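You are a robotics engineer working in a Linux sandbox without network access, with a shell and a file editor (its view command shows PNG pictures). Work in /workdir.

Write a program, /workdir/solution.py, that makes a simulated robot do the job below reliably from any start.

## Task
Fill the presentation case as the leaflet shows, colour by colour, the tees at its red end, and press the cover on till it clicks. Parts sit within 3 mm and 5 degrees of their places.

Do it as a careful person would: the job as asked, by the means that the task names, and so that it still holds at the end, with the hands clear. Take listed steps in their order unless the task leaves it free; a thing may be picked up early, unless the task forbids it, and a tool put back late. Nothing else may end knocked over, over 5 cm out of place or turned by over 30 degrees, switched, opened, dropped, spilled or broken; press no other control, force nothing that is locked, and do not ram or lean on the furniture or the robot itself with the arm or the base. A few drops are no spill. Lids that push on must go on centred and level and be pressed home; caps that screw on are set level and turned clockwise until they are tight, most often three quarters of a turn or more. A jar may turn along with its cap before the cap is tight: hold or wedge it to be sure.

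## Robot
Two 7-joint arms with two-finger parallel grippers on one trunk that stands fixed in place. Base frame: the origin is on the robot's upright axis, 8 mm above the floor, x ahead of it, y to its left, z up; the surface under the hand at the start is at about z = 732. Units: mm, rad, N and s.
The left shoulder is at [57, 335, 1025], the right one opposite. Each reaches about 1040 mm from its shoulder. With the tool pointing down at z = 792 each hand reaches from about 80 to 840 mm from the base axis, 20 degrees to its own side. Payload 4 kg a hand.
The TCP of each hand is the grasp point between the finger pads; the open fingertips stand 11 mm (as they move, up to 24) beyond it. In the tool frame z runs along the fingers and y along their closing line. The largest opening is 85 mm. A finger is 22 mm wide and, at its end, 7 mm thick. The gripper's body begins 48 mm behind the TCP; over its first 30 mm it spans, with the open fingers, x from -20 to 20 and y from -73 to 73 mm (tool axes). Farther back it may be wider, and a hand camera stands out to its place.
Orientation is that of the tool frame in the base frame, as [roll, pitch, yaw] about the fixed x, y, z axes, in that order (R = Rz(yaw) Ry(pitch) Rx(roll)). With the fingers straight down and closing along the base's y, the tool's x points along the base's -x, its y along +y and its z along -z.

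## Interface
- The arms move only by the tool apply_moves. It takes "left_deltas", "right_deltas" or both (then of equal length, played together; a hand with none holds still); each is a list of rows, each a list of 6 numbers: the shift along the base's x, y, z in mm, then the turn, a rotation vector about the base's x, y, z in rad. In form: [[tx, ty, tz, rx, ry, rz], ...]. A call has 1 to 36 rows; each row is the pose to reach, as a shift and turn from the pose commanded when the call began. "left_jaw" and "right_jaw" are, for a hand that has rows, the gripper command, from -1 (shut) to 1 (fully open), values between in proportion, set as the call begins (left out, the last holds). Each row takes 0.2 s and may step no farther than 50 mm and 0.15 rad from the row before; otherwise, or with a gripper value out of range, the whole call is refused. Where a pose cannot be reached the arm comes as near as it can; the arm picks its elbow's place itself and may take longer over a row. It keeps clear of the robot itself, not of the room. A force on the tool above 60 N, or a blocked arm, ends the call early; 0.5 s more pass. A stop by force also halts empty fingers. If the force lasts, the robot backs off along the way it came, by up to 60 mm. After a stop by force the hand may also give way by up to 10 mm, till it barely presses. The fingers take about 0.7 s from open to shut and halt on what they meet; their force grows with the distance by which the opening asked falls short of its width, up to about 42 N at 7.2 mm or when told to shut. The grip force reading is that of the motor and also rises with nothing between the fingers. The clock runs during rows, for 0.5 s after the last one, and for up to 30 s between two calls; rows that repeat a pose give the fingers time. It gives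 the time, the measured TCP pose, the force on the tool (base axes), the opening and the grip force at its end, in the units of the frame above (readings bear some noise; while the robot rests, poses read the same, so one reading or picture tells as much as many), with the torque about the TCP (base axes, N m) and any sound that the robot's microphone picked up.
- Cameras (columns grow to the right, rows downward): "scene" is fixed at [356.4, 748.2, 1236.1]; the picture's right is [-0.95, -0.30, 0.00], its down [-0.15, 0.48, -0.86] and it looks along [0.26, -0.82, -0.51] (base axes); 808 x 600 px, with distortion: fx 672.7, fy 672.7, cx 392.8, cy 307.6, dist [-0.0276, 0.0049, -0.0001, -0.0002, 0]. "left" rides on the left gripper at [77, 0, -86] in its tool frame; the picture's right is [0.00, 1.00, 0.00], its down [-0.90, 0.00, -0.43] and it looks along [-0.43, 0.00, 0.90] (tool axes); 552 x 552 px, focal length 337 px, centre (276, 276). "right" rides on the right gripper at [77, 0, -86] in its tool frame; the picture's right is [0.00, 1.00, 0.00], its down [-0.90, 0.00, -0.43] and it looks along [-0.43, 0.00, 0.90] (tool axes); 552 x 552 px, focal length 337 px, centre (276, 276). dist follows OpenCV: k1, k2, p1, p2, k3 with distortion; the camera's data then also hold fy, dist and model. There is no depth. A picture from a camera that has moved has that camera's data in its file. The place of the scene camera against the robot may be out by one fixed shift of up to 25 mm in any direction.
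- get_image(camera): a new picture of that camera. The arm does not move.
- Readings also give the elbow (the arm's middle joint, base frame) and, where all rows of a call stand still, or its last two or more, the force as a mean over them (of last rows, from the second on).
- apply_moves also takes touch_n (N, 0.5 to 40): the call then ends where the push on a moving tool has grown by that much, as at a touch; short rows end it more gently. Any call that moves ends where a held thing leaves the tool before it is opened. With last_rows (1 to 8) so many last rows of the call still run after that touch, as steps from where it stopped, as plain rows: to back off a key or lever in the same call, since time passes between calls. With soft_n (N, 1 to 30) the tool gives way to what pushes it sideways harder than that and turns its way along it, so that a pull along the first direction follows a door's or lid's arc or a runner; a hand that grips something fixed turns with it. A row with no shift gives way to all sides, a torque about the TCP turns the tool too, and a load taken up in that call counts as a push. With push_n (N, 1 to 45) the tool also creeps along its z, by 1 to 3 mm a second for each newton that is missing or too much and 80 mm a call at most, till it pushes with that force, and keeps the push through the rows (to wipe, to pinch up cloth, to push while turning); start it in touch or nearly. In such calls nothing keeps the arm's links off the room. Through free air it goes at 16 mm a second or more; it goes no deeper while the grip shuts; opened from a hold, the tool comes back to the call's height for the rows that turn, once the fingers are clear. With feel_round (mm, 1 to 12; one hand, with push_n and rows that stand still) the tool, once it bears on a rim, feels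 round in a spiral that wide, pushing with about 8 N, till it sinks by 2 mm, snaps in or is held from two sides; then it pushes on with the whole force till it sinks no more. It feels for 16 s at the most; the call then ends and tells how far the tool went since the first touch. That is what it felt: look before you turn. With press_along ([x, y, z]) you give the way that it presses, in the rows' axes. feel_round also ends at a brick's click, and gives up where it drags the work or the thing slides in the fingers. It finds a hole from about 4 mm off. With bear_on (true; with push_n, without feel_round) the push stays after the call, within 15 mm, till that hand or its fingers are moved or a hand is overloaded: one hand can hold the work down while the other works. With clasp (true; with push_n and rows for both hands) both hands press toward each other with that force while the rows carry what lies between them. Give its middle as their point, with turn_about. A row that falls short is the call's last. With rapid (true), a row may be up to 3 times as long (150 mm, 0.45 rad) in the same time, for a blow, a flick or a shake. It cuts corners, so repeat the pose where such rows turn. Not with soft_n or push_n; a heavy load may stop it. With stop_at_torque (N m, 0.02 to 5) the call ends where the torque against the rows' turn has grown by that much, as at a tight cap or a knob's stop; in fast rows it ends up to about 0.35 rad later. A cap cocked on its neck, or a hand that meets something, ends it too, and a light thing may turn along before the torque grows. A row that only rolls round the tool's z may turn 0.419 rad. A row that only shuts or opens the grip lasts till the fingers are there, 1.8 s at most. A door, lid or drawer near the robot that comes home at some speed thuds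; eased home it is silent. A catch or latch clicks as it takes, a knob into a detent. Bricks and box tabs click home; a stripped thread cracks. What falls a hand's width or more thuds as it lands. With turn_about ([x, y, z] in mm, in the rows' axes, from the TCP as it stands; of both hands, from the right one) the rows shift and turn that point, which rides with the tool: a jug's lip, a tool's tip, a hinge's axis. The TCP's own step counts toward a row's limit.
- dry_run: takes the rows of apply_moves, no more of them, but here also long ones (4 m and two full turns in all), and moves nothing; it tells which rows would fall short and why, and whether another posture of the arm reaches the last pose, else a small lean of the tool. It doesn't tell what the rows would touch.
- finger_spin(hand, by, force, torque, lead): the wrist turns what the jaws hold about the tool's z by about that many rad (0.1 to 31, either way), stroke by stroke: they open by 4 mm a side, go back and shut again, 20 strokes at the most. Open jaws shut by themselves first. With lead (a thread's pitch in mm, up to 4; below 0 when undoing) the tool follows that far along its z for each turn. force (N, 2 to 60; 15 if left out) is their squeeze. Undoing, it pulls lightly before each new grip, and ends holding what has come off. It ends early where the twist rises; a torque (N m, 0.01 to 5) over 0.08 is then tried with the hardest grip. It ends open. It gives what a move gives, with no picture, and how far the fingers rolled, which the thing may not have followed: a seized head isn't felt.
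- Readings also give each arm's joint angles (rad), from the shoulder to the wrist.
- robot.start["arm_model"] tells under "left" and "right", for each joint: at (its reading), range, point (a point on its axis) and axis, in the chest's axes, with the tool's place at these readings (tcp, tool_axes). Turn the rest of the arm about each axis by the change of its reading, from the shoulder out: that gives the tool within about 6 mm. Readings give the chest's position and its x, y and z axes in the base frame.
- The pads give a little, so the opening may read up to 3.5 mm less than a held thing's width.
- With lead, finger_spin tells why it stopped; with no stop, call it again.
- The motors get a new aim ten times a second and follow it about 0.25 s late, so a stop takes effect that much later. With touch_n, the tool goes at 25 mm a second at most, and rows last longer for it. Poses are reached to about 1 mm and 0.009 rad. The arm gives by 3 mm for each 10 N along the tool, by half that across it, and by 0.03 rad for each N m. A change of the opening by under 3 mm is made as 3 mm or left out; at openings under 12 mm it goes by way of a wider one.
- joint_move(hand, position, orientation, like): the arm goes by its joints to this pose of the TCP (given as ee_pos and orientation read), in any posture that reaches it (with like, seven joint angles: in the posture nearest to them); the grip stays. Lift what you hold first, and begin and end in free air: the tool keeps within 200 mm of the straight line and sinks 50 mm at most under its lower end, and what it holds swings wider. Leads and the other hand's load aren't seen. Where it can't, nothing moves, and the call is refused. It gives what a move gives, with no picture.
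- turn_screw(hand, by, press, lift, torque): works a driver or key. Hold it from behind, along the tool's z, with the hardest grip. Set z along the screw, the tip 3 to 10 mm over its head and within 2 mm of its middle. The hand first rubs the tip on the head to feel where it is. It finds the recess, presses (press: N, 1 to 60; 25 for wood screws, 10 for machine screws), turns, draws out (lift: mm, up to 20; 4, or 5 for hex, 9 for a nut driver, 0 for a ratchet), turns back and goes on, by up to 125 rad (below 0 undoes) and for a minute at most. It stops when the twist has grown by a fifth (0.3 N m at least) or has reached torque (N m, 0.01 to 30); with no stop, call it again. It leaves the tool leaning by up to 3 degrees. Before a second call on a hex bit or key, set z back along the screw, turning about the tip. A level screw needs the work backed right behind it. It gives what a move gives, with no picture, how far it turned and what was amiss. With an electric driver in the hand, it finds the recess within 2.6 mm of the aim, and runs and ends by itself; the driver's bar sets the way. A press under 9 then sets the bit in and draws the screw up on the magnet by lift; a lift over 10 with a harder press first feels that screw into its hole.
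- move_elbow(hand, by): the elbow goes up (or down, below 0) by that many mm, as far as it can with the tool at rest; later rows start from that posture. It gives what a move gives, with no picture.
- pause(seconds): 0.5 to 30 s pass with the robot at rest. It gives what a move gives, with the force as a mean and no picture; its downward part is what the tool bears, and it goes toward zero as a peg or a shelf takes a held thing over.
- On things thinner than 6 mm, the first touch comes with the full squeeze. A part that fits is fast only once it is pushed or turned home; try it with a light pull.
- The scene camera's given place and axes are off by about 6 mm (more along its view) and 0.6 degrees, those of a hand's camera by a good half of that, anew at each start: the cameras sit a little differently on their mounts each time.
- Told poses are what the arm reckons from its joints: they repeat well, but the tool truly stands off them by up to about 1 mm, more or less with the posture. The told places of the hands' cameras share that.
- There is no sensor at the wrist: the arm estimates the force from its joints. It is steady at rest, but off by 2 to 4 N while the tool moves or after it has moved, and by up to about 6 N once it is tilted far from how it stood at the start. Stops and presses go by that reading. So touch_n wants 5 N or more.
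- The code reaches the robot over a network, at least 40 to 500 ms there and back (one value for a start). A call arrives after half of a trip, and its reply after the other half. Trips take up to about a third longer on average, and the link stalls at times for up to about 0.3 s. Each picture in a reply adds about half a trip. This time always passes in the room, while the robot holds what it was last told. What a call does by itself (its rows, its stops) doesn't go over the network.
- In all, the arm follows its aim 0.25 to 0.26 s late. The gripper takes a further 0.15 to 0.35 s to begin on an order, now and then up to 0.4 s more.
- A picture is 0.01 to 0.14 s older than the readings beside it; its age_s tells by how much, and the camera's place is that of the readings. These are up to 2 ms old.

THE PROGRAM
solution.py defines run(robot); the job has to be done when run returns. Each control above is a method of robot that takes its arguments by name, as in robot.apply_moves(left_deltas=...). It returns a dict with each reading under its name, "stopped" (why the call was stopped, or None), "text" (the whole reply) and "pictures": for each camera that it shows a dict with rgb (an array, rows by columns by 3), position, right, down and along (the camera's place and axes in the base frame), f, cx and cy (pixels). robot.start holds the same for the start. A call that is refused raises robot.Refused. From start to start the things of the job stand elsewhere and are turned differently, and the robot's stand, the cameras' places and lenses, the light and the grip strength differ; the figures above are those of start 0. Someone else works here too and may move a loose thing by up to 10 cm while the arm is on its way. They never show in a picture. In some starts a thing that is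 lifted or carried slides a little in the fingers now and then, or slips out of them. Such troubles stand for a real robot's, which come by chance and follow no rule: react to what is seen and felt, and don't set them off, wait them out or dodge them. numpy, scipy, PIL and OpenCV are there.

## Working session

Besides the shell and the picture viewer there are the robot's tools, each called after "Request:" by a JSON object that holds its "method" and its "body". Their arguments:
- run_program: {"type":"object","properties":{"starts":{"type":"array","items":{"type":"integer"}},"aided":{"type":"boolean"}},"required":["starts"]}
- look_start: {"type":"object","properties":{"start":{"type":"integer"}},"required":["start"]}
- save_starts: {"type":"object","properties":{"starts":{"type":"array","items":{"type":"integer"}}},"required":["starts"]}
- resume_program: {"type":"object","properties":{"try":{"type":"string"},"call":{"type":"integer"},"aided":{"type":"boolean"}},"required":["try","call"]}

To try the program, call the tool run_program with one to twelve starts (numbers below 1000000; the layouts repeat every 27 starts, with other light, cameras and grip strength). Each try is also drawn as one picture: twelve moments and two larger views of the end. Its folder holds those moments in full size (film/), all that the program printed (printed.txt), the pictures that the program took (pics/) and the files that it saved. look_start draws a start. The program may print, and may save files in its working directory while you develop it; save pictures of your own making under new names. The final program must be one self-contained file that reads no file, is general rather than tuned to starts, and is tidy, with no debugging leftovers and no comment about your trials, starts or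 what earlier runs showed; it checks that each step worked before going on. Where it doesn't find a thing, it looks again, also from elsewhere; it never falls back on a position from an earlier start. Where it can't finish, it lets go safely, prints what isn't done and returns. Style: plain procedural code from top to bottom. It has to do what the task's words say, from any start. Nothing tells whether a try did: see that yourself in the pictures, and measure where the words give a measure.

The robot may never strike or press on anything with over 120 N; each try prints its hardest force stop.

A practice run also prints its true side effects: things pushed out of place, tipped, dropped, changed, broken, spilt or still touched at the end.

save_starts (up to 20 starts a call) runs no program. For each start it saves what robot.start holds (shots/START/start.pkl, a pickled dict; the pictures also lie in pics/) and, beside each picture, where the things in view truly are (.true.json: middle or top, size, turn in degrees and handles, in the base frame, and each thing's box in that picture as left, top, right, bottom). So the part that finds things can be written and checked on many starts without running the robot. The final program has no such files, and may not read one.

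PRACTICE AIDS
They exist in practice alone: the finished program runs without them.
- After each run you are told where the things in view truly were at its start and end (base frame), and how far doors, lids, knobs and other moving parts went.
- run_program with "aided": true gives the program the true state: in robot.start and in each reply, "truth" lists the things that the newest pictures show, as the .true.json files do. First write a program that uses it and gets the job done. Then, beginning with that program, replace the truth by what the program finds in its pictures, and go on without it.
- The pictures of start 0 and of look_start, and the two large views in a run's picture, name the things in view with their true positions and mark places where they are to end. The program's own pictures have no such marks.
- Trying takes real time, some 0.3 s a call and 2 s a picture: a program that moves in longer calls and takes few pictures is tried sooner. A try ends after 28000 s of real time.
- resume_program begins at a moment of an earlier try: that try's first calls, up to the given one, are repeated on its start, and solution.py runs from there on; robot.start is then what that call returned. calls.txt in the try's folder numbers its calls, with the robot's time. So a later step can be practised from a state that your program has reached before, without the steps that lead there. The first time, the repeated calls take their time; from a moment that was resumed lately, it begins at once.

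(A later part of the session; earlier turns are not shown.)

```bash
cd /workdir && cat src/f_move.py src/g_find.py
```

```text
# ------------------------------------------------------------------ getting about

def clearance(pose, points, *ignored):
    return float(distance_to(all_but(*ignored), carry(pose, points)).min())


def load_points(hand):
    if hand not in W["held"]:
        return np.zeros((0, 3))
    corners = np.concatenate(pieces_of(*W["held"][hand]))
    return ((corners[:, None] + corners[None]) / 2).reshape(-1, 3)


def check_load():
    for hand in list(W["held"]):
        if opening(hand) < 1.0 or "left the tool" in (W["reading"].get("stopped") or ""):
            name, _ = W["held"].pop(hand)
            W["lost"][name] = np.r_[tcp(hand)[:2, 3], W["table"]]
            raise RuntimeError("the %s has left the fingers" % name)


def safe_route(hand, goal, width):
    """The lowest route on which the hand and its load keep clear of the table and all known things."""
    points = np.r_[gripper_points(max(width, opening(hand)))[::3], load_points(hand)]

    def room(pose):
        return min(clearance(pose, points), carry(pose, points)[:, 2].min() - W["table"] - 25)

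    wanted = min(18.0, room(tcp(hand)) - 2, room(goal) - 2)
    lowest = max(tcp(hand)[2, 3], goal[2, 3])
    if norm((goal - tcp(hand))[:2, 3]) > 120 or abs(spin_to(hand, goal)) > 1.0:
        hang = max(pose[2, 3] - carry(pose, points)[:, 2].min() for pose in (tcp(hand), goal))
        lowest = max(lowest, W["table"] + (85 if hand in W["held"] else 105) + hang)
    tried = []
    for rise, pull in ((0, 0), (35, 0), (0, 70), (70, 70), (120, 140)):
        poses = route(hand, goal, lowest + rise, pull)
        tried.append((min(room(pose) for pose in poses[::2]), poses))
        if tried[-1][0] >= wanted:
            break
    return max(tried, key=lambda entry: entry[0])[1]


def unwind(hand, goal):
    """Takes the arm, well above the table, to an easy posture over the goal."""
    height = W["table"] + 260
    line(hand, within_reach(hand, shifted(tcp(hand), UP * max(height - tcp(hand)[2, 3], 0.0))))
    above = within_reach(hand, shifted(goal, UP * max(height - goal[2, 3], 0.0)), 20.0)
    angles = posture(hand, above)
    try:
        command("joint_move", hand=hand, position=above[:3, 3].tolist(),
                orientation=Rotation.from_matrix(above[:3, :3]).as_euler("xyz").tolist(),
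                **({} if angles is None else {"like": angles.tolist()}))
    except W["robot"].Refused as refusal:
        print("No joint move for the", hand, "arm:", refusal)


def travel(hand, goal, width=None, alone=True):
    """Takes a hand through the air to a pose; with alone, the other hand makes way first."""
    if alone:
        park(OTHER[hand])
    W["parked"].discard(hand)
    for attempt in range(3):
        if attempt:
            unwind(hand, goal if attempt == 1 else rest_pose(hand))
        play(hand, paced(safe_route(hand, goal, width or 0.0), 26 if hand in W["held"] else 46), width)
        check_load()
        if is_at(hand, goal):
            return
    raise RuntimeError("the %s hand can't get to %s" % (hand, np.round(goal[:3, 3])))


def rest_pose(hand):
    return frame([400, 500 * SIDE[hand], W["table"] + 270], tool_axes(0.9 * SIDE[hand]))


def park(hand):
    if hand not in W["parked"]:
        upright = frame(rest_pose(hand)[:3, 3], tool_axes(yaw_and_lean(tcp(hand)[:3, :3])[0]))
        travel(hand, rest_pose(hand) if posture(hand, upright) is None else upright, alone=False)
        W["parked"].add(hand)


def pose_cost(hand, pose, points, ignored, lift):
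    """How awkward a pose is that the hand comes down to from lift above; infinite where it won't do."""
    if min(spare_reach(hand, pose), spare_reach(hand, shifted(pose, UP * lift))) < 9:
        return np.inf
    angles = posture(hand, pose)
    if angles is None or posture(hand, shifted(pose, UP * lift)) is None:
        return np.inf
    room = min(clearance(shifted(pose, UP * rise), points, *ignored) for rise in (0, 8))
    if room < 0.3:
        return np.inf
    strain = max(abs(angles[6]) - 2.5, 0) + max(abs(angles[5]) - 1.7, 0) + max(0.3 - abs(angles[5]), 0)
    return 6 / (min(room, 12) + 0.5) - 0.48 + 2 * strain + 0.05 * abs(angles[6] - joints(hand)[6])


def easiest(hand, options, points, ignored=(), lift=0.0):
    """The best of the (cost, pose) options, with its whole cost; the pose is None if none will do."""
    best = (np.inf, None)
    for cost, pose in sorted(options, key=lambda option: option[0]):
        if cost >= best[0]:
            break
        cost += pose_cost(hand, pose, points, ignored, lift)
        if cost < best[0]:
            best = (cost, pose)
    return best


def look_at(hand, point, distance, yaw=None, lean=0.0, aside=0.0):
    """A view of a point from about that distance, yaw and lean, as near to them as the arm allows."""
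    yaw = yaw_and_lean(tcp(hand)[:3, :3])[0] if yaw is None else yaw
    options = []
    for spin, tip, back in itertools.product((0, -0.3, 0.3, -0.7, 0.7, -1.4, 1.4), (0, -0.2, 0.2), (0, 40, 100)):
        offset = frame([0.55 * (distance + back) - 33, aside, -distance - back])
        pose = frame(point, tool_axes(yaw + spin, lean + tip))
        outward = np.cross(heading(bearing(pose[:3, 3] - W["arms"][hand]["shoulder"])), UP)
        for stretch in np.arange(0, 0.8, 0.08):
            leant = frame(point, turn(outward * stretch) @ pose[:3, :3]) @ offset
            if spare_reach(hand, leant) > 12:
                options.append((abs(spin) / 2 + 2 * abs(tip) + back / 50 + 3 * stretch, leant))
                break
    width = None if hand in W["held"] else 85.0
    points = np.r_[gripper_points(85.0)[::3], load_points(hand)]
    pose = easiest(hand, options, np.r_[points, points + [0, 0, 20]])[1]
    if pose is None:
        raise RuntimeError("the %s hand can't look at %s" % (hand, np.round(point)))
    travel(hand, pose, width)
    return take_view(hand)


# ------------------------------------------------------------------ finding things

AREA = np.array([[150.0, -620.0], [990.0, 600.0]])

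# How the large things show from above: colour, length, width and height of the patch.
OBLONGS = {"insert": ("green", 214, 110, 22), "case": ("wood", 245, 141, 15), "cover": ("wood", 56, 16, 85),
           "block": ("wood", 225, 48, 18), "rest": ("wood", 193, 115, 12), "leaflet": ("white", 410, 40, 0)}
LEAST_SHARE = {"insert": 0.72, "case": 0.6, "cover": 0.55, "block": 0.6}


def survey(hand, spots=((400, 230), (690, 230))):
    """Pictures of the hand's half of the table from high up."""
    views = []
    for x, y in spots:
        spot = [x, y * SIDE[hand], W["table"] + 290]
        options = [(abs(yaw), within_reach(hand, frame(spot, tool_axes(yaw * SIDE[hand])), 15.0))
                   for yaw in (0.1, 0.3, 0.6, 0.9)]
        travel(hand, easiest(hand, options, np.zeros((1, 3)))[1], None if hand in W["held"] else 85.0)
        views.append(take_view(hand))
    return views


def grid_at(z, cell, area=AREA):
    x, y = np.meshgrid(*(np.arange(low, high, cell) for low, high in area.T), indexing="ij")
    return np.dstack([x, y, np.full_like(x, z)])


def plan_view(views, colour, grid):
    """A colour as the views show it on a level grid: 1 where it is, -1 where it isn't, 0 where unseen."""
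    total, weights = 0.0, 1e-6
    for view in views:
        pixels = np.clip(project(view, grid), -5, 5000)
        weight = unhidden(view, grid) * unit(eye(view)[:3, 3] - grid)[..., 2] ** 12
        total += weight * (2 * sample(colour_mask(view, colour).astype(np.float32), pixels) - 1)
        weights += weight
    return (total / weights).astype(np.float32)


def oblongs(views, name, count):
    """The likeliest poses on the table of a large thing, by its patch of colour."""
    colour, length, width, height = OBLONGS[name]
    cell = float(np.clip(width / 10, 2.0, 5.0))
    grid = grid_at(W["table"] + height * W["scale"], cell)
    plan = plan_view(views, colour, grid)
    half, border = np.array([length, width]) * W["scale"] / 2, 4 * cell
    span = int((norm(half) + 2 * border) / cell) + 1
    offsets = np.dstack(np.mgrid[-span:span + 1, -span:span + 1]) * cell
    yaws = -np.arange(36) * np.pi / 36
    scores = []
    for yaw in yaws:
        local = offsets @ turn(UP * yaw)[:2, :2]
        beyond = (np.abs(local) - half).max(axis=2)
        inside, around = beyond < 0, (beyond > cell) & (beyond < border)
        if name == "leaflet":
            # Its paper goes on behind the foot; the free ends tell it from a wall.
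            ends = (np.abs(np.abs(local[..., 0]) - half[0] - 2 * border) < border / 2) & (np.abs(local[..., 1]) < half[1])
            around = (around & (local[..., 1] < -half[1])) + 4 * ends
        kernel = (inside / inside.sum() - around / around.sum()) / 2
        scores.append(cv2.filter2D(plan, -1, kernel.astype(np.float32), borderType=cv2.BORDER_CONSTANT))
    grid[..., 2] = W["table"]
    taken = all_but(name, *HEADS, *BALLS, "rest", "leaflet") if name in ("block", "rest") else []
    best = np.max(scores, axis=0) * (distance_to(taken, grid + UP * 8) > 5)
    best_yaw = yaws[np.argmax(scores, axis=0)]
    poses = []
    while len(poses) < count and best.max() > 0.4:
        place = np.unravel_index(np.argmax(best), best.shape)
        poses.append(level(grid[place], best_yaw[place]))
        best[np.linalg.norm(grid - grid[place], axis=2) < length / 2] = 0
    return poses


def map_table(views):
    """Notes for each cell of the table how far it is from the table's edge."""
    bare = grown(plan_view(views, "table", grid_at(W["table"], 5.0)) > 0, -2)
    borders = cv2.findContours(bare, cv2.RETR_EXTERNAL, cv2.CHAIN_APPROX_SIMPLE)[0]
    top = cv2.fillConvexPoly(np.zeros_like(bare), cv2.convexHull(max(borders, key=cv2.contourArea)), 1)
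    W["to edge"] = 5.0 * cv2.distanceTransform(np.pad(top, 1), cv2.DIST_L2, 5)[1:-1, 1:-1]


def free_spots(near, room):
    """A few spots of bare table with that much room around them, those near a point first."""
    grid = grid_at(W["table"], 5.0)
    free = np.minimum(W["to edge"] - 20, distance_to(W["at"], grid + UP * 5))
    merit = np.minimum(free, room) - 0.15 * np.linalg.norm(grid[..., :2] - near, axis=2)
    spots = []
    for _ in range(6):
        spots.append(grid[np.unravel_index(np.argmax(merit), merit.shape)])
        merit[np.linalg.norm(grid - spots[-1], axis=2) < 70] = -np.inf
    return spots


def best_fit(fits, least):
    pose, share = max(fits, key=lambda entry: entry[1], default=(None, 0.0))
    return pose if share >= least else None


def half_turned(pose):
    return nudged(pose, [0, 0, 0, 0, 0, np.pi])


def shown(view, name, pose):
    """The share of a thing that a view would show."""
    corners = np.concatenate(pieces_of(name, pose))
    points = ((corners[:, None] + corners[None]) / 2).reshape(-1, 3)
    return np.mean(unhidden(view, points) & in_sight(view, points, name))


def fullest_view(views, name, pose):
    """The view that shows most of a thing, and among equals the one most nearly above it."""
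    return max(views, key=lambda view: shown(view, name, pose) + 0.5 * unit(eye(view)[:3, 3] - pose[:3, 3])[2])


def fit_large(view, name, guess):
    """Fits the insert, case, cover or block, first by its bulk and then by its finer outlines."""
    flat, loose = level(guess[:3, 3], bearing(guess[:3, 0])), 12.0
    if is_calibrated(view["hand"]) or name != "insert":
        flat[2, 3] = min(resting_heights(name), key=lambda height: abs(height - guess[2, 3]))
        loose = 0.7 * (name == "insert") if is_calibrated(view["hand"]) else 3.0
    rough = fit([view], name, flat, [15, 15, loose, 0, 0, 0.2], (18, 9, 4), BULKS[name])[0]
    fits = [fit([view], name, start, [6, 6, loose, 0, 0, 0.1], (8, 5, 3, 2)) for start in (flat, rough)]
    if name in ("insert", "cover") and max(share for _, share in fits) < LEAST_SHARE[name]:
        askew = [10, 10, 15, 0.15, 0.15, 0.15]
        for start in (guess, fit([view], name, rough, askew, (18, 9, 4), BULKS[name])[0]):
            pose, share = fit([view], name, start, askew, (14, 9, 5, 3, 2))
            fits.append((pose, share - 0.08))
    pose, share = max(fits, key=lambda entry: entry[1])
    return pose, share * looks_right(view, name, pose)


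def resting_heights(name):
    """The heights of a large thing that lies level: on the table and, for insert and cover, in the case."""
    rises = {"insert": (THICK, THICK + FLOOR), "cover": (0, FLOOR)}.get(name, (0,))
    return [W["table"] + rise * W["scale"] for rise in rises]


def looks_right(view, name, pose):
    """Checks the colours that tell a thing's ends apart, or tell it from other things, as far as they show."""
    def colours(points, image):
        points = carry(sized(pose), points)
        return sample(image, project(view, points))[unhidden(view, points) & in_sight(view, points, name)]

    if name == "case":
        red, plain = (colours(np.linspace([x, -55, RIM], [x, 55, RIM], 20), view["rgb"]) for x in (111.5, -111.5))
        return min(len(red), len(plain)) < 3 or np.median(unit(red)[:, 1]) < np.median(unit(plain)[:, 1])
    if name == "insert":
        green = colours(np.mean(INSERT_MARKS[-4:], axis=1), colour_mask(view, "green"))
        return 3 * green.sum() <= len(green)
    corner = np.array([24, 4, 90.8] if name == "cover" else [105, 17, BLOCK_TOP])
    wood = colours(np.linspace(corner, corner * [-1, -1, 1], 20), colour_mask(view, "wood"))
    return 2 * wood.sum() > len(wood)


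def find_large(views, name):
    fits = []
    for place in oblongs(views, name, 5 if name == "cover" else 2):
        guesses = [place, half_turned(place)] if name in ("insert", "case") else [place]
        guesses = [shifted(guess, UP * (height - W["table"])) for guess in guesses for height in resting_heights(name)]
        view = fullest_view(views, name, guesses[-1])
        if shown(view, name, guesses[-1]) > 0.4:
            fits += [fit_large(view, name, guess) for guess in guesses]
        if best_fit(fits, LEAST_SHARE[name] + 0.15) is not None:
            break
    return best_fit(fits, LEAST_SHARE[name])


def resting_places(view, pixel, lift):
    """Where a thing seen at a pixel may be, if its middle lies that far above what it rests on."""
    places = []
    for name, top, dimple in (("cover", 73, 0), ("insert", 0, 7.5), ("block", BLOCK_TOP, 0), ("rest", 10, 3.4)):
        if name in W["at"]:
            height = W["at"][name][2, 3] + top * W["scale"]
            place = at_height(view, pixel, height + (lift - dimple * (lift == BALL)) * W["scale"])
            if distance_to([name], [*place[:2], height]) < 5:
                places.append(place)
    place = at_height(view, pixel, W["table"] + lift * W["scale"])
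    on_table = sample(W["to edge"], [(place[1::-1] - AREA[0, ::-1]) / 5])[0] > 5
    return places + [place] * bool(on_table and distance_to(all_but("leaflet", "rest", *HEADS, *BALLS), place) > -4)


def ball_colour(view, centre):
    """The colour that fills a ball's disc in the picture, or None."""
    disc = (silhouette(view, [centre + GLOBE * 0.6]) > 0) & (blind_spots(view, "ball") == 0)
    if disc.sum() < 30:
        return None
    pixels = view["rgb"][disc]
    middle = np.median(pixels, axis=0)
    hsv = cv2.cvtColor(middle[None, None] / 255, cv2.COLOR_RGB2HSV)[0, 0]
    table = W["table colour"][view["hand"]]
    if np.mean(np.linalg.norm(unit(pixels) - unit(middle), axis=1) < 0.2) < 0.6 or middle[0] < 1.1 * table[0]:
        return None
    return next((colour for colour in ("yellow", "orange", "pink") if has_hue(hsv, colour)),
                "white" if hsv[1] < 0.3 else None)


def find_balls(views):
    """The colour and pose of each ball, found as round edges of a ball's size."""
    cell = 2.0
    grid = grid_at(W["table"] + 28 * W["scale"], cell)
    x, y = np.mgrid[-14:15, -14:15] * cell
    band = (np.abs(np.hypot(x, y) - BALL * W["scale"] * 1.03) < 2.2) / np.maximum(x * x + y * y, 1)
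    kernels = [(band * form / np.count_nonzero(band)).astype(np.float32) for form in (x * x - y * y, 2 * x * y)]
    fits = []
    for view in views:
        plan = sample(view["rgb"], np.clip(project(view, grid), -5, 5000))
        along, across = np.gradient(plan, axis=(0, 1))
        weight = unhidden(view, grid) / (np.sum(along ** 2 + across ** 2, axis=2) + 60)
        forms = (np.sum(along ** 2 - across ** 2, axis=2), np.sum(2 * along * across, axis=2))
        score = sum(cv2.filter2D(form * weight, -1, kernel) for form, kernel in zip(forms, kernels))
        while score.max() > 0.42:
            centre = grid[np.unravel_index(np.argmax(score), score.shape)]
            score[np.abs(grid - centre).max(axis=2) < BALL] = 0
            for place in resting_places(view, project(view, centre), BALL)[:1]:
                pose, share = fit([view], "ball", frame(place), [8, 8, 0.5, 0, 0, 0], (4, 3, 2))
                colour = ball_colour(view, pose[:3, 3])
                if colour and share > 0.7:
                    fits.append((share + unit(eye(view)[:3, 3] - centre)[2], colour, pose))
    balls = []
    for _, colour, pose in sorted(fits, key=lambda entry: -entry[0]):
        if all(norm((pose - other)[:3, 3]) > 1.5 * BALL for _, other in balls):
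            balls.append((colour, pose))
    return balls


def lying(origin, yaw):
    """The pose of a tee on its side, with its head toward yaw."""
    return frame(origin, turn(UP * yaw) @ turn([0, np.pi / 2, 0]))


def holes_for(name):
    """Where a tee or the repairer may be standing: in the block or in the insert."""
    holes = [seat(name)] if "insert" in W["at"] else []
    if "block" in W["at"]:
        holes += [W["at"]["block"] @ frame(np.array([x, 0, BLOCK_TOP]) * W["scale"])
                  for x in np.linspace(-BLOCK_END_HOLE, BLOCK_END_HOLE, 5 if name in TEES else 2)]
    return holes


def is_upright(pose):
    return pose[2, 2] > 0.7


def is_askew(pose):
    return pose[2, 2] < np.cos(0.035)


def in_plain_view(view, name, pose):
    """Tells whether a tee or the repairer at that pose would be clear of other things and mostly in view."""
    axis = carry(sized(pose), np.outer(np.linspace(3 if is_upright(pose) else -15, HEADS[name] - 2, 10), UP))
    return (np.mean(unhidden(view, axis) & in_sight(view, axis, name)) > 0.65
            and distance_to(all_but(name, "leaflet", "rest"), axis).min() > 0)


def fit_tee(view, name, guess):
    """Fits a standing or lying tee; the share also counts how well it matches its patch of colour."""
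    colour, shape = MODELS[name][0]
    upright = is_upright(guess)
    shape = shape[2 * upright:]
    freedom = [3, 3, 0, 0.01, 0.01, 0] if upright else [0, 5, 5, 0.2, 0, 0]
    rough = fit([view], name, guess, freedom, (8, 4), [(colour, shape)])[0]
    pose, share = max((fit([view], name, start, freedom, (3, 2), [("edge", shape)]) for start in (rough, guess)),
                      key=lambda entry: entry[1])
    inside = silhouette(view, [carry(sized(pose), piece) for piece in shape])
    near = grown(inside, int(np.sqrt(inside.sum()) / 3) + 2) > blind_spots(view, name)
    inside, pixels, coloured = inside[near] > 0, view["rgb"][near], colour_mask(view, colour)[near]
    if inside.sum() < 30 or inside.all() or coloured[inside].mean() < 0.2 or not in_plain_view(view, name, pose):
        return pose, 0.0
    contrast = np.linalg.norm(unit(pixels) - unit(np.median(pixels[inside], axis=0)), axis=1)
    patch = contrast < 0.6 * np.percentile(contrast[~inside], 60)
    if upright:
        return pose, share * max(patch[inside].mean(), coloured[inside].mean())
    return pose, share * np.sum(inside & patch) / np.sum(inside | patch) * min(coloured[inside].mean() / 0.6, 1)


def patches(view, mask, least, most):
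    """The pixels of each patch of a mask that covers so many square mm of the table and is seen from above."""
    count, labels, stats, middles = cv2.connectedComponentsWithStats(grown(grown(mask > blind_spots(view), 1), -1))
    ways = eye(view)[:3, 3] - at_height(view, middles, W["table"])
    areas = stats[:, cv2.CC_STAT_AREA] * (ways @ eye(view)[:3, 2] / view["f"]) ** 2
    return [np.argwhere(labels == label)[:, ::-1] for label in range(1, count)
            if least < areas[label] < most and unit(ways[label])[2] > 0.65]


def lying_guesses(view, pixels, name):
    """Both ways round in which a tee or the repairer may lie to make that patch."""
    guesses = []
    for place in resting_places(view, pixels.mean(axis=0), 6.0 if name in TEES else 3.5):
        yaw = bearing(np.linalg.svd(at_height(view, pixels, place[2]) - place, full_matrices=False)[2][0])
        guesses += [lying(place - heading(to) * (HEADS[name] / 2 - 4), to) for to in (yaw, yaw + np.pi)]
    return guesses


def find_tee(views, name):
    fits = []
    for view in views:
        mask = colour_mask(view, name.split()[0])
        guesses = [hole for hole in holes_for(name) if np.any(silhouette(view, pieces_of(name, hole)) & mask)]
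        guesses += [guess for pixels in patches(view, mask, 50, 1200) for guess in lying_guesses(view, pixels, name)]
        fits += [fit_tee(view, name, guess) for guess in guesses]
    return best_fit(fits, 0.53)


def fit_repairer(view, guess):
    """Fits the lying repairer. Standing, its sides mirror what is around it, so only its bright top is checked."""
    if not is_upright(guess):
        pose, share = fit([view], "repairer", guess, [0, 5, 5, 0.2, 0, 0], (8, 4, 2))
        return pose, share * in_plain_view(view, "repairer", pose)
    strips = carry(sized(guess), [np.linspace([x, -8, 34], [x, 8, 34], 9) for x in range(-11, 12)])
    colours = sample(view["rgb"], project(view, strips))
    top = colours[8:15]
    contrast = np.minimum(*(np.linalg.norm(top - beside, axis=2) for beside in (colours[:7], colours[16:])))
    bright = sample(colour_mask(view, "white"), project(view, strips[8:15])) & unhidden(view, strips[8:15])
    return guess, 1.3 * np.mean(bright & (contrast > 0.15 * np.linalg.norm(top, axis=2)), axis=1).max()


def find_repairer(views):
    fits = [fit_repairer(fullest_view(views, "repairer", hole), hole) for hole in holes_for("repairer")
            if distance_to([name for name in TEES if name in W["at"]], hole[:3, 3]) > 5]
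    if best_fit(fits, 0.65) is None:
        fits = [fit_repairer(view, guess) for view in views
                for pixels in patches(view, colour_mask(view, "white"), 250, 1500)
                for guess in lying_guesses(view, pixels, "repairer")
                if distance_to([name for name in BALLS + ["leaflet"] if name in W["at"]], guess[:3, 3]) > 3]
    return best_fit(fits, 0.65)


def calibrate(hand):
    """Finds how the hand's camera sits on its mount, and the insert's pose and size, from seven views."""
    spin = W["arms"][hand]["sense"][6] * np.sign(joints(hand)[6])
    yaw = yaw_and_lean(tcp(hand)[:3, :3])[0]
    matches = []
    for distance, turned, lean, aside in ((170, 0, 0, -70), (130, 0, 0, 80), (80, 0.7, 0.35, 0), (110, 1.4, -0.4, 0),
                                          (110, 1.5, 0, 65), (110, 2.3, 0, -65), (70, 2.3, 0.2, 0)):
        view = look_at(hand, carry(W["at"]["insert"], [15, 0, 0]), distance, yaw + spin * turned, lean, aside)
        pose, share = fit_large(view, "insert", W["at"]["insert"])
        pose = pose if share > 0.8 else find_large([view], "insert")
        if pose is None or (matches and has_moved(pose, W["at"]["insert"], 20)):
            raise RuntimeError("the insert is not where it was")
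        move_to("insert", pose if is_askew(pose) else level(pose[:3, 3], bearing(pose[:3, 0])))
        pose = sized(fit([view], "insert", pose, [8, 8, 8, 0.05, 0.05, 0.05], (4, 3, 2))[0])
        matches += match_outlines([view], "insert", MODELS["insert"], lambda _: pose, 2)[0]
    solve_mount(hand, matches)


def has_moved(pose, before, distance):
    return np.linalg.norm(carry(pose, INSERT) - carry(before, INSERT), axis=1).max() > distance


def solve_mount(hand, matches):
    """Solves for the mount, the insert's pose, the scale and the arm's small error in each view."""
    first = not is_calibrated(OTHER[hand])
    tilt = 0.05 * is_askew(W["at"]["insert"])
    spread = np.array([3] * 3 + [0.008] * 3 + [20, 20, 20, tilt, tilt, 0.1, 0.05 * first] + [0.25] * 3 * len(matches))

    def residuals(x):
        W["mount"][hand], change, growth, wobbles = np.split(x * spread, [6, 12, 13])
        pose = sized(nudged(W["at"]["insert"], change), W["scale"] + growth[0])
        errors = [misfit([match], lambda _: shifted(pose, wobble)) for match, wobble in zip(matches, wobbles.reshape(-1, 3))]
        return np.r_[0.4 * softened(np.concatenate(errors), 1.0), x]

    x = least_squares(residuals, np.zeros(len(spread))).x
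    if np.std(residuals(x)[:-len(x)]) > 0.25 or np.abs(x[13:]).max() > 8:
        W["mount"][hand] = np.zeros(6)
        raise RuntimeError("the views of the insert don't agree")
    move_to("insert", nudged(W["at"]["insert"], (x * spread)[6:12]))
    if first:
        W["scale"] += x[12] * spread[12]
        W["table"] = W["at"]["insert"][2, 3] - THICK * W["scale"]
```

```bash
cd /workdir && cat src/h_track.py && sed -n 1,270p src/i_hold.py
```

```text
# ------------------------------------------------------------------ keeping track

# The balls' colours, pocket by pocket, and the leaflet's order of work; within a step, the tightest place comes early.
BALLS = ["%s ball %d" % (colour, number + 1)
         for number, colour in enumerate(("white", "yellow", "white", "orange", "pink", "orange"))]
ORDER = ["insert", "repairer"] + [BALLS[k] for k in (1, 0, 2, 4, 3, 5)] + [TEES[k] for k in (0, 2, 1, 3)] + ["cover"]
THINGS = ["insert", "case", "cover", "block", "rest", "leaflet"] + BALLS + TEES + ["repairer"]


def seat(name):
    """Where a part belongs."""
    if name in ("insert", "cover"):
        return shifted(W["at"]["case"], UP * (FLOOR + THICK * (name == "insert")) * W["scale"])
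    place = (*POCKETS[BALLS.index(name)], BALL_RISE) if name in BALLS else (*SOCKETS[name], 0.0)
    return W["at"]["insert"] @ frame(np.array(place) * W["scale"])


def is_seated(name):
    if name == "cover":
        return "snap" in W["heard"]
    if name not in W["at"] or "case" not in W["at"] or "insert" not in W["at"]:
        return False
    gap = inverse(seat(name)) @ W["at"][name]
    square = name in BALLS or (gap[2, 2] > 0.996 and (name != "insert" or gap[0, 0] > 0.99))
    return square and norm(gap[:2, 3]) < 4.0 and abs(gap[2, 3]) < 2.5


def holder(name):
    return next((hand for hand, load in W["held"].items() if load[0] == name), None)


def move_to(name, pose):
    """Notes a thing's new pose; what stands in the block goes with it, as do case and parts with a seated insert."""
    if name == "insert":
        along = [other for other in ORDER[1:-1] if is_seated(other)] + ["case"] * bool(is_seated(name))
    else:
        along = [other for other in HEADS if name == "block" and name in W["at"] and other in W["at"]
                 and distance_to([name], W["at"][other][:3, 3]) < 3 and is_upright(W["at"][other])]
    for other in along:
        W["at"][other] = pose @ inverse(W["at"][name]) @ W["at"][other]
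    W["at"][name] = pose


def refit(view, name, guess):
    """A thing's pose if the view shows it near the guess, else None."""
    if name in LEAST_SHARE:
        return best_fit([fit_large(view, name, guess)], LEAST_SHARE[name])
    if name in TEES:
        return best_fit([fit_tee(view, name, guess)], 0.5)
    if name in BALLS:
        pose, share = fit([view], name, guess, [5, 5, 0, 0, 0, 0], (10, 5, 2))
        share = fit([view], name, pose, [1, 1, 1, 0, 0, 0], (2,))[1]
        return pose if share > 0.6 and ball_colour(view, pose[:3, 3]) == name.split()[0] else None
    return best_fit([fit_repairer(view, guess)], 0.65) if name == "repairer" else None


def find(views, name):
    if name in LEAST_SHARE:
        return find_large(views, name)
    if name in TEES:
        return find_tee(views, name)
    if name in BALLS:
        colour = name.split()[0]
        twins = [other for other in all_but(name) if other.startswith(colour + " ball")]
        return next((pose for seen, pose in find_balls(views)
                     if seen == colour and distance_to(twins, pose[:3, 3]) > 5), None)
    if name == "repairer":
        return find_repairer(views)
    to_origin = [0, -20, 0, 0, 0, np.pi / 2] if name == "leaflet" else np.zeros(6)
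    return next((nudged(place, to_origin) for place in oblongs(views, name, 1)), None)


def spot(views, name):
    """Updates a thing's pose from the views; tells whether they show it."""
    before = W["at"].get(name)
    pose = None if before is None else refit(fullest_view(views, name, before), name, before)
    pose = find(views, name) if pose is None else pose
    if pose is not None:
        move_to(name, pose)
    return pose is not None


def refresh(views, names):
    """Updates the poses of those things that should be well in view."""
    for name in (name for name in THINGS if name in names and name in W["at"]):
        in_view = max(shown(view, name, W["at"][name]) for view in views) > (0.95 if name == "rest" else 0.45)
        if in_view and name != "leaflet" and (name == "insert" or not (name in ORDER and is_seated(name))):
            spot(views, name)


def nearest_hand(point):
    """The hand whose shoulder is nearest to a point, an empty one if possible."""
    return min(HANDS, key=lambda hand: norm(point - W["arms"][hand]["shoulder"]) + 1000 * (hand in W["held"]))


def look_around(name, point):
    """Looks for a thing near a point, from two opposite sides so that nothing hides it."""
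    hand = next(iter(W["held"]), nearest_hand(point))
    for yaw, distance in ((1.3, 230), (-1.8, 170)):
        view = look_at(hand, point - 60 * heading(yaw * SIDE[hand]), distance, yaw * SIDE[hand])
        refresh([view], all_but(name))
        if spot([view], name):
            return True
    return False


def search(name):
    """Looks for a thing where it was last, and then all over the table from more and more places."""
    places = [W["lost"].pop(name)] if name in W["lost"] else []
    places += [W["at"][other][:3, 3] for other in [name] + ["block"] * (name in HEADS) if other in W["at"]]
    if any(look_around(name, place) for place in places):
        return
    for spots in (((400, 230), (690, 230)), ((540, 40), (740, 380))):
        views = [view for hand in HANDS for view in survey(hand, spots)]
        refresh(views, all_but(name))
        if spot(views, name):
            return
    raise RuntimeError("the %s is nowhere to be seen" % name)


def inspect(name, distance):
    """Takes a close look at a thing, searching for it if it has gone."""
    for _ in range(2):
        if name in W["at"]:
            point = W["at"][name][:3, 3]
            view = look_at(nearest_hand(point + [0, 150 * (("right" in W["parked"]) - ("left" in W["parked"])), 0]),
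                           point, distance)
            if spot([view], name):
                return view
        search(name)
    raise RuntimeError("no clear view of the " + name)


# ------------------------------------------------------------------ gripping

LEANS = (0, 0.1, -0.1, 0.2, -0.2, 0.3, -0.3, 0.42, -0.42, 0.55, -0.55)
HOVER = 60.0  # how far above a grip the hand stops to look
SPARE = 11.0  # how much wider than a thing the fingers open to take it

# Per thing: the point held, how far below it the fingertips go, and each way to close: yaw, width, cost.
HOLDS = {"insert": ((56, -8, 12), 9.5, ((np.pi / 2, 12, 0), (0, 28, 0.6))),
         "cover": ((0, 0, 83), 7.5, ((0, 14, 0), (np.pi / 2, 56, 0.6))),
         "repairer": ((0, 0, 26), 7.0, ((np.pi / 2, 7, 0), (0, 22, 1.5)))}
HOLDS.update({name: ((0, 0, HEADS[name] - 4), 8.0, ((0, 12, 0),)) for name in TEES})


def grip_pose(point, depth, width, yaw, lean):
    """The tool's pose with a point between the pads and the fingertips' lowest corner that deep under it."""
    axes = tool_axes(yaw, lean)
    beyond = (depth - 11 * abs(np.sin(lean))) / np.cos(lean)
    return frame(point + axes[:, 2] * (beyond - finger_reach(width)), axes)


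def grips(name):
    """The ways to hold a standing thing, as (cost, the tool's pose in the thing's frame, width)."""
    scale = W["scale"]
    if name in BALLS:
        return [(0.0, grip_pose(np.zeros(3), 7.0, 2 * BALL * scale, 0.0, 0.0), 2 * BALL * scale)]
    point, depth, ways = HOLDS[name]
    return sorted(((cost + 3 * abs(lean), grip_pose(np.array(point) * scale, depth * scale, width * scale, yaw + flip, lean),
                    width * scale)
                   for yaw, width, cost in ways for lean in LEANS for flip in (0, np.pi)[:1 + (name == "insert")]),
                  key=lambda grip: grip[0])


def stances(hand, name, pose):
    """(cost, pose) for each turn of a standing thing that makes no difference to it."""
    count = {"insert": 1, "cover": 2, "repairer": 2}.get(name, 36)
    poses = [nudged(pose, [0, 0, 0, 0, 0, 2 * np.pi * k / count]) for k in range(count)]
    outward = np.cross(heading(bearing(pose[:3, 3] - W["arms"][hand]["shoulder"])), UP)
    return [(2 * lean, frame(turned[:3, 3], turn(outward * lean) @ turned[:3, :3]))
            for turned in poses for lean in ((0, 0.1, 0.2, 0.32, 0.45, 0.6) if name in BALLS else (0,))]


def best_stance(hand, name, pose, grip, width):
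    """The easiest tool pose, and its cost, for holding a thing in that grip at that pose."""
    options = [(cost, stance @ grip) for cost, stance in stances(hand, name, pose)]
    return easiest(hand, options, gripper_points(width), [name], HOVER)


def plan_pick(name, target):
    """The hand, tool pose and width that suit both a thing's place and the target; None if there are none."""
    best, plan = np.inf, None
    for cost, grip, width in grips(name):
        for hand in HANDS:
            if cost < best and hand not in W["held"]:
                here, pose = best_stance(hand, name, W["at"][name], grip, width + SPARE)
                if cost + here < best:
                    there = best_stance(hand, name, target, grip, width + 6)[0]
                    if cost + here + there < best:
                        best, plan = cost + here + there, (hand, pose, width)
    return plan


def lower(hand, goal, touch=9.0, step=4.0):
    """Goes to a pose with care; tells whether it got there without touching anything."""
    arrived = line(hand, goal, step, touch_n=touch) and is_at(hand, goal)
    check_load()
    return arrived


def rise(hand, height, step=12.0):
    line(hand, within_reach(hand, shifted(tcp(hand), UP * height), 6.0), step)
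    check_load()


def back_off(hand, distance):
    line(hand, tcp(hand) @ frame(-UP * distance), 12)
    check_load()


def hover_over(hand, name, pose, width):
    """Looks at a thing from above a grip on it; gives that grip as corrected by the look."""
    before = W["at"][name]
    travel(hand, shifted(pose, UP * HOVER), 85.0)
    view = take_view(hand)
    refresh([view], [other for other in all_but(name) if distance_to([other], before[:3, 3]) < 70])
    if not spot([view], name):
        search(name)
        raise RuntimeError("the %s was not seen under the hand" % name)
    moved = W["at"][name] @ inverse(before) @ pose
    if norm((moved - pose)[:3, 3]) > 15 or angle_between(moved[:3, 0], pose[:3, 0]) > 0.15:
        refresh([view], all_but(name))
        raise RuntimeError("the %s is not where it was" % name)
    if clearance(moved, gripper_points(width + SPARE), name) < 0:
        raise RuntimeError("no room for the fingers at the " + name)
    return moved


def close_on(hand, name, width, pose):
    """Shuts the fingers on a thing at a pose; tells whether they hold something of the right width."""
    if not max(width - 5, 1.0) < jaws(hand, 0.0) < width + 3:
        jaws(hand, width + SPARE)
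        return False
    W["held"][hand] = (name, inverse(tcp(hand)) @ pose)
    W["at"].pop(name, None)
    return True


def pick(name, plan):
    if plan is None:
        look_around(name, W["at"][name][:3, 3])
        raise RuntimeError("no hand can get at the " + name)
    hand, pose, width = plan
    if not is_calibrated(hand):
        calibrate(hand)
        return None
    pose = hover_over(hand, name, pose, width)
    above = shifted(pose, UP * (34 if name in BALLS else 26))
    play(hand, between(tcp(hand), above, 12) + [above] * 2, width + SPARE)
    if is_upright(W["at"][name]):
        lower(hand, pose)
    else:
        lower(hand, shifted(pose, -UP * 5), 6.0, 2.0)
    gap = (inverse(pose) @ tcp(hand))[:3, 3]
    note("at grip", hand, gap, "lean", round(norm(yaw_and_lean(pose[:3, :3])[1]), 2))
    if not (is_at(hand, pose, 3.0) and close_on(hand, name, width, shifted(W["at"][name], pose[:3, 1] * gap[1]))):
        W["missed"] ^= {name}
        rise(hand, 40)
        look_around(name, W["at"][name][:3, 3])
        raise RuntimeError("the fingers missed the " + name)
    W["missed"].discard(name)
    rise(hand, 26, 5)
    return hand


def see_load(view):
    """Corrects how the held thing lies in the fingers; it may have slid along the pads."""
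    hand = view["hand"]
    name, grip = W["held"][hand]
    if name == "repairer":
        return
    twist = [0, 0, 0] if name in BALLS else [0.01, 0.06, 0.01]
    # A tee is too slim to show its distance well, so that is kept unless the tee has clearly moved.
    for depth in (0, 5) if name in TEES else (5,):
        rough = fit([view], name, grip, [5, 0.7, depth, 0, 0, 0], (24, 12, 5), BULKS.get(name), held=True)[0]
        pose, share = max((fit([view], name, start, [5, 0.7, depth] + twist, (8, 5, 3, 2), held=True)
                           for start in (grip, rough)), key=lambda entry: entry[1])
        if share > 0.5 and abs(pose[0, 3] - grip[0, 3]) < 2:
            break
    note("load", round(share, 2), (pose - grip)[:3, 3], turn_of(pose[:3, :3] @ grip[:3, :3].T) * 1e3)
    if share > 0.5:
        W["held"][hand] = view["held"][hand] = (name, pose)


def tool_for(hand, pose):
    return pose @ inverse(W["held"][hand][1])


def load_pose(hand):
    return tcp(hand) @ W["held"][hand][1]


def let_go(hand, spare):
    pose = load_pose(hand)
    name, _ = W["held"].pop(hand)
    W["at"][name] = frame(pose[:3, 3]) if name in BALLS else pose
    jaws(hand, opening(hand) + spare)
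    rise(hand, HOVER, 9)


def set_down(hand):
    """Puts the held thing on a free spot of the table, turned as suits the arm."""
    name = W["held"][hand][0]
    load = load_points(hand)
    points = np.r_[gripper_points(opening(hand) + SPARE), load]
    options = []
    for rank, place in enumerate(free_spots([520, 150 * SIDE[hand]], 140 if name in LEAST_SHARE else 80)):
        for spin in np.arange(-6, 6) * np.pi / 6:
            axes = turn(UP * spin) @ tcp(hand)[:3, :3]
            pose = frame(place - np.r_[(axes @ load.mean(axis=0))[:2], (points @ axes[2]).min()], axes)
            options.append((0.3 * rank + 0.05 * abs(spin), pose))
    pose = easiest(hand, options, points, (), HOVER)[1]
    if pose is None:
        raise RuntimeError("no room to put down the " + name)
    travel(hand, shifted(pose, UP * 30))
    lower(hand, shifted(pose, -UP * 10), 6.0, 2.5)
    let_go(hand, SPARE)


# ------------------------------------------------------------------ tees and repairer on their side

def pinches(name, anyhow):
    """Ways to pinch a lying thing: where along it, the bearing of the tool against it, width and sideways offset.

    The first leaves the head free for the other hand; the others only serve to get it out of a corner.
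    """
    head = HEADS[name]
    thick = 12 if name in TEES else 22
    if not anyhow:
        return [(-14, 0, 5, 0) if name in TEES else (-1, 0, thick, 0)]
    across = [(head * share, askew, thick, 0) for share in (0.5, 0.8, 1.1) for askew in (0, 0.25, -0.25)]
    endwise = [((head - SPIKE) / 2, np.pi / 2 + askew, head + SPIKE, aside)
               for askew, asides in ((0, (0, 4, -4, 8, -8)), (0.25, (0, 5, -5)), (-0.25, (0, 5, -5))) for aside in asides]
    return across + endwise


def pinch_pose(name, points, place, aside, axes, yaw, anyhow):
    """The tool's pose over a place along a lying thing, with the fingertips on what it lies on."""
    pose = W["at"][name]
    # Leaning fingers reach deepest at one corner, and must not lean on a tee's collar.
    off_middle = (axes[:, 0] * np.clip(14 * axes[2, 0], -5, 5) * [1, 1, 0] if anyhow
                  else 9 * min(axes[:, 2] @ pose[:3, 2], 0) * pose[:3, 2])
    middle = carry(sized(pose), UP * place) + heading(yaw) * aside + off_middle
    lowest = (points @ axes[2]).min() + (5.6 if name in TEES else 3.1) * W["scale"]
    return frame(middle - axes[:, 2] * lowest / axes[2, 2], axes)


def plan_lying(name, anyhow):
    """The hand, tool pose and width for taking a lying thing, or None."""
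    pose, scale = W["at"][name], W["scale"]
    spike = carry(sized(pose), [UP * -13, UP * -6])
    best, plan = np.inf, None
    for place, askew, width, aside in pinches(name, anyhow):
        points = gripper_points(width * scale + SPARE)
        options = []
        for flip, lean, roll in itertools.product((0, np.pi), LEANS, (0, 0.08, -0.08, 0.16, -0.16) if width < 6 else (0,)):
            yaw = bearing(pose[:3, 2]) + askew + flip
            tool = pinch_pose(name, points, place, aside, turn(heading(yaw) * roll) @ tool_axes(yaw, lean), yaw, anyhow)
            cost = 2 * abs(lean) + 6 * abs(roll) + abs(aside) / 8 + 2 * abs(np.sin(2 * askew)) + width / 100
            if width > 6 or carry(inverse(tool), spike)[:, 2].min() < finger_reach(width) - 1.7:
                options.append((cost + 0.1 * flip * (not anyhow), tool))
        for hand in HANDS:
            cost, tool = easiest(hand, [option for option in options if option[0] < best], points, [name], HOVER)
            if cost < best:
                best, plan = cost, (hand, tool, width * scale)
    return plan


def take_lying(name):
    """Pinches a lying thing at its pointed end; where that won't do or has failed, moves it to a free spot first."""
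    anyhow = name in W["missed"]
    plan = plan_lying(name, anyhow)
    if plan is None:
        anyhow = not anyhow
        plan = plan_lying(name, anyhow)
    hand = pick(name, plan)
    if hand and anyhow:
        set_down(hand)


def hands_fit(giving, taking):
    """Tells whether two hands at these poses keep clear of each other, also while either backs off."""
    points = gripper_points(25.0)
    margin = 0.12 * np.linalg.norm(points, axis=1)
    for given, taken in ((0, 0), (0, 45), (0, 90), (20, 0), (50, 0), (90, 0)):
        seen = carry(frame(UP * given) @ inverse(giving) @ taking @ frame(-UP * taken), points)
        if any(np.any(box_distance(piece, seen) < margin) for piece in gripper_shape(25.0)):
            return False
    return True


def plan_handover(giver, name):
    """The pose in which the giver offers the thing, and the other hand's grip (in the thing's frame) and width."""
    taker = OTHER[giver]
    holds = []
    for cost, grip, width in grips(name):
        cost += best_stance(taker, name, seat(name), grip, width + 6)[0]
        holds += [(cost + 0.3 * (hold[0, 0] < 0), hold, width) for hold in (grip, level((0, 0, 0), np.pi) @ grip)
                  if cost < np.inf and hands_fit(inverse(W["held"][giver][1]), hold)]
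    points = gripper_points(40.0)[::3]
```

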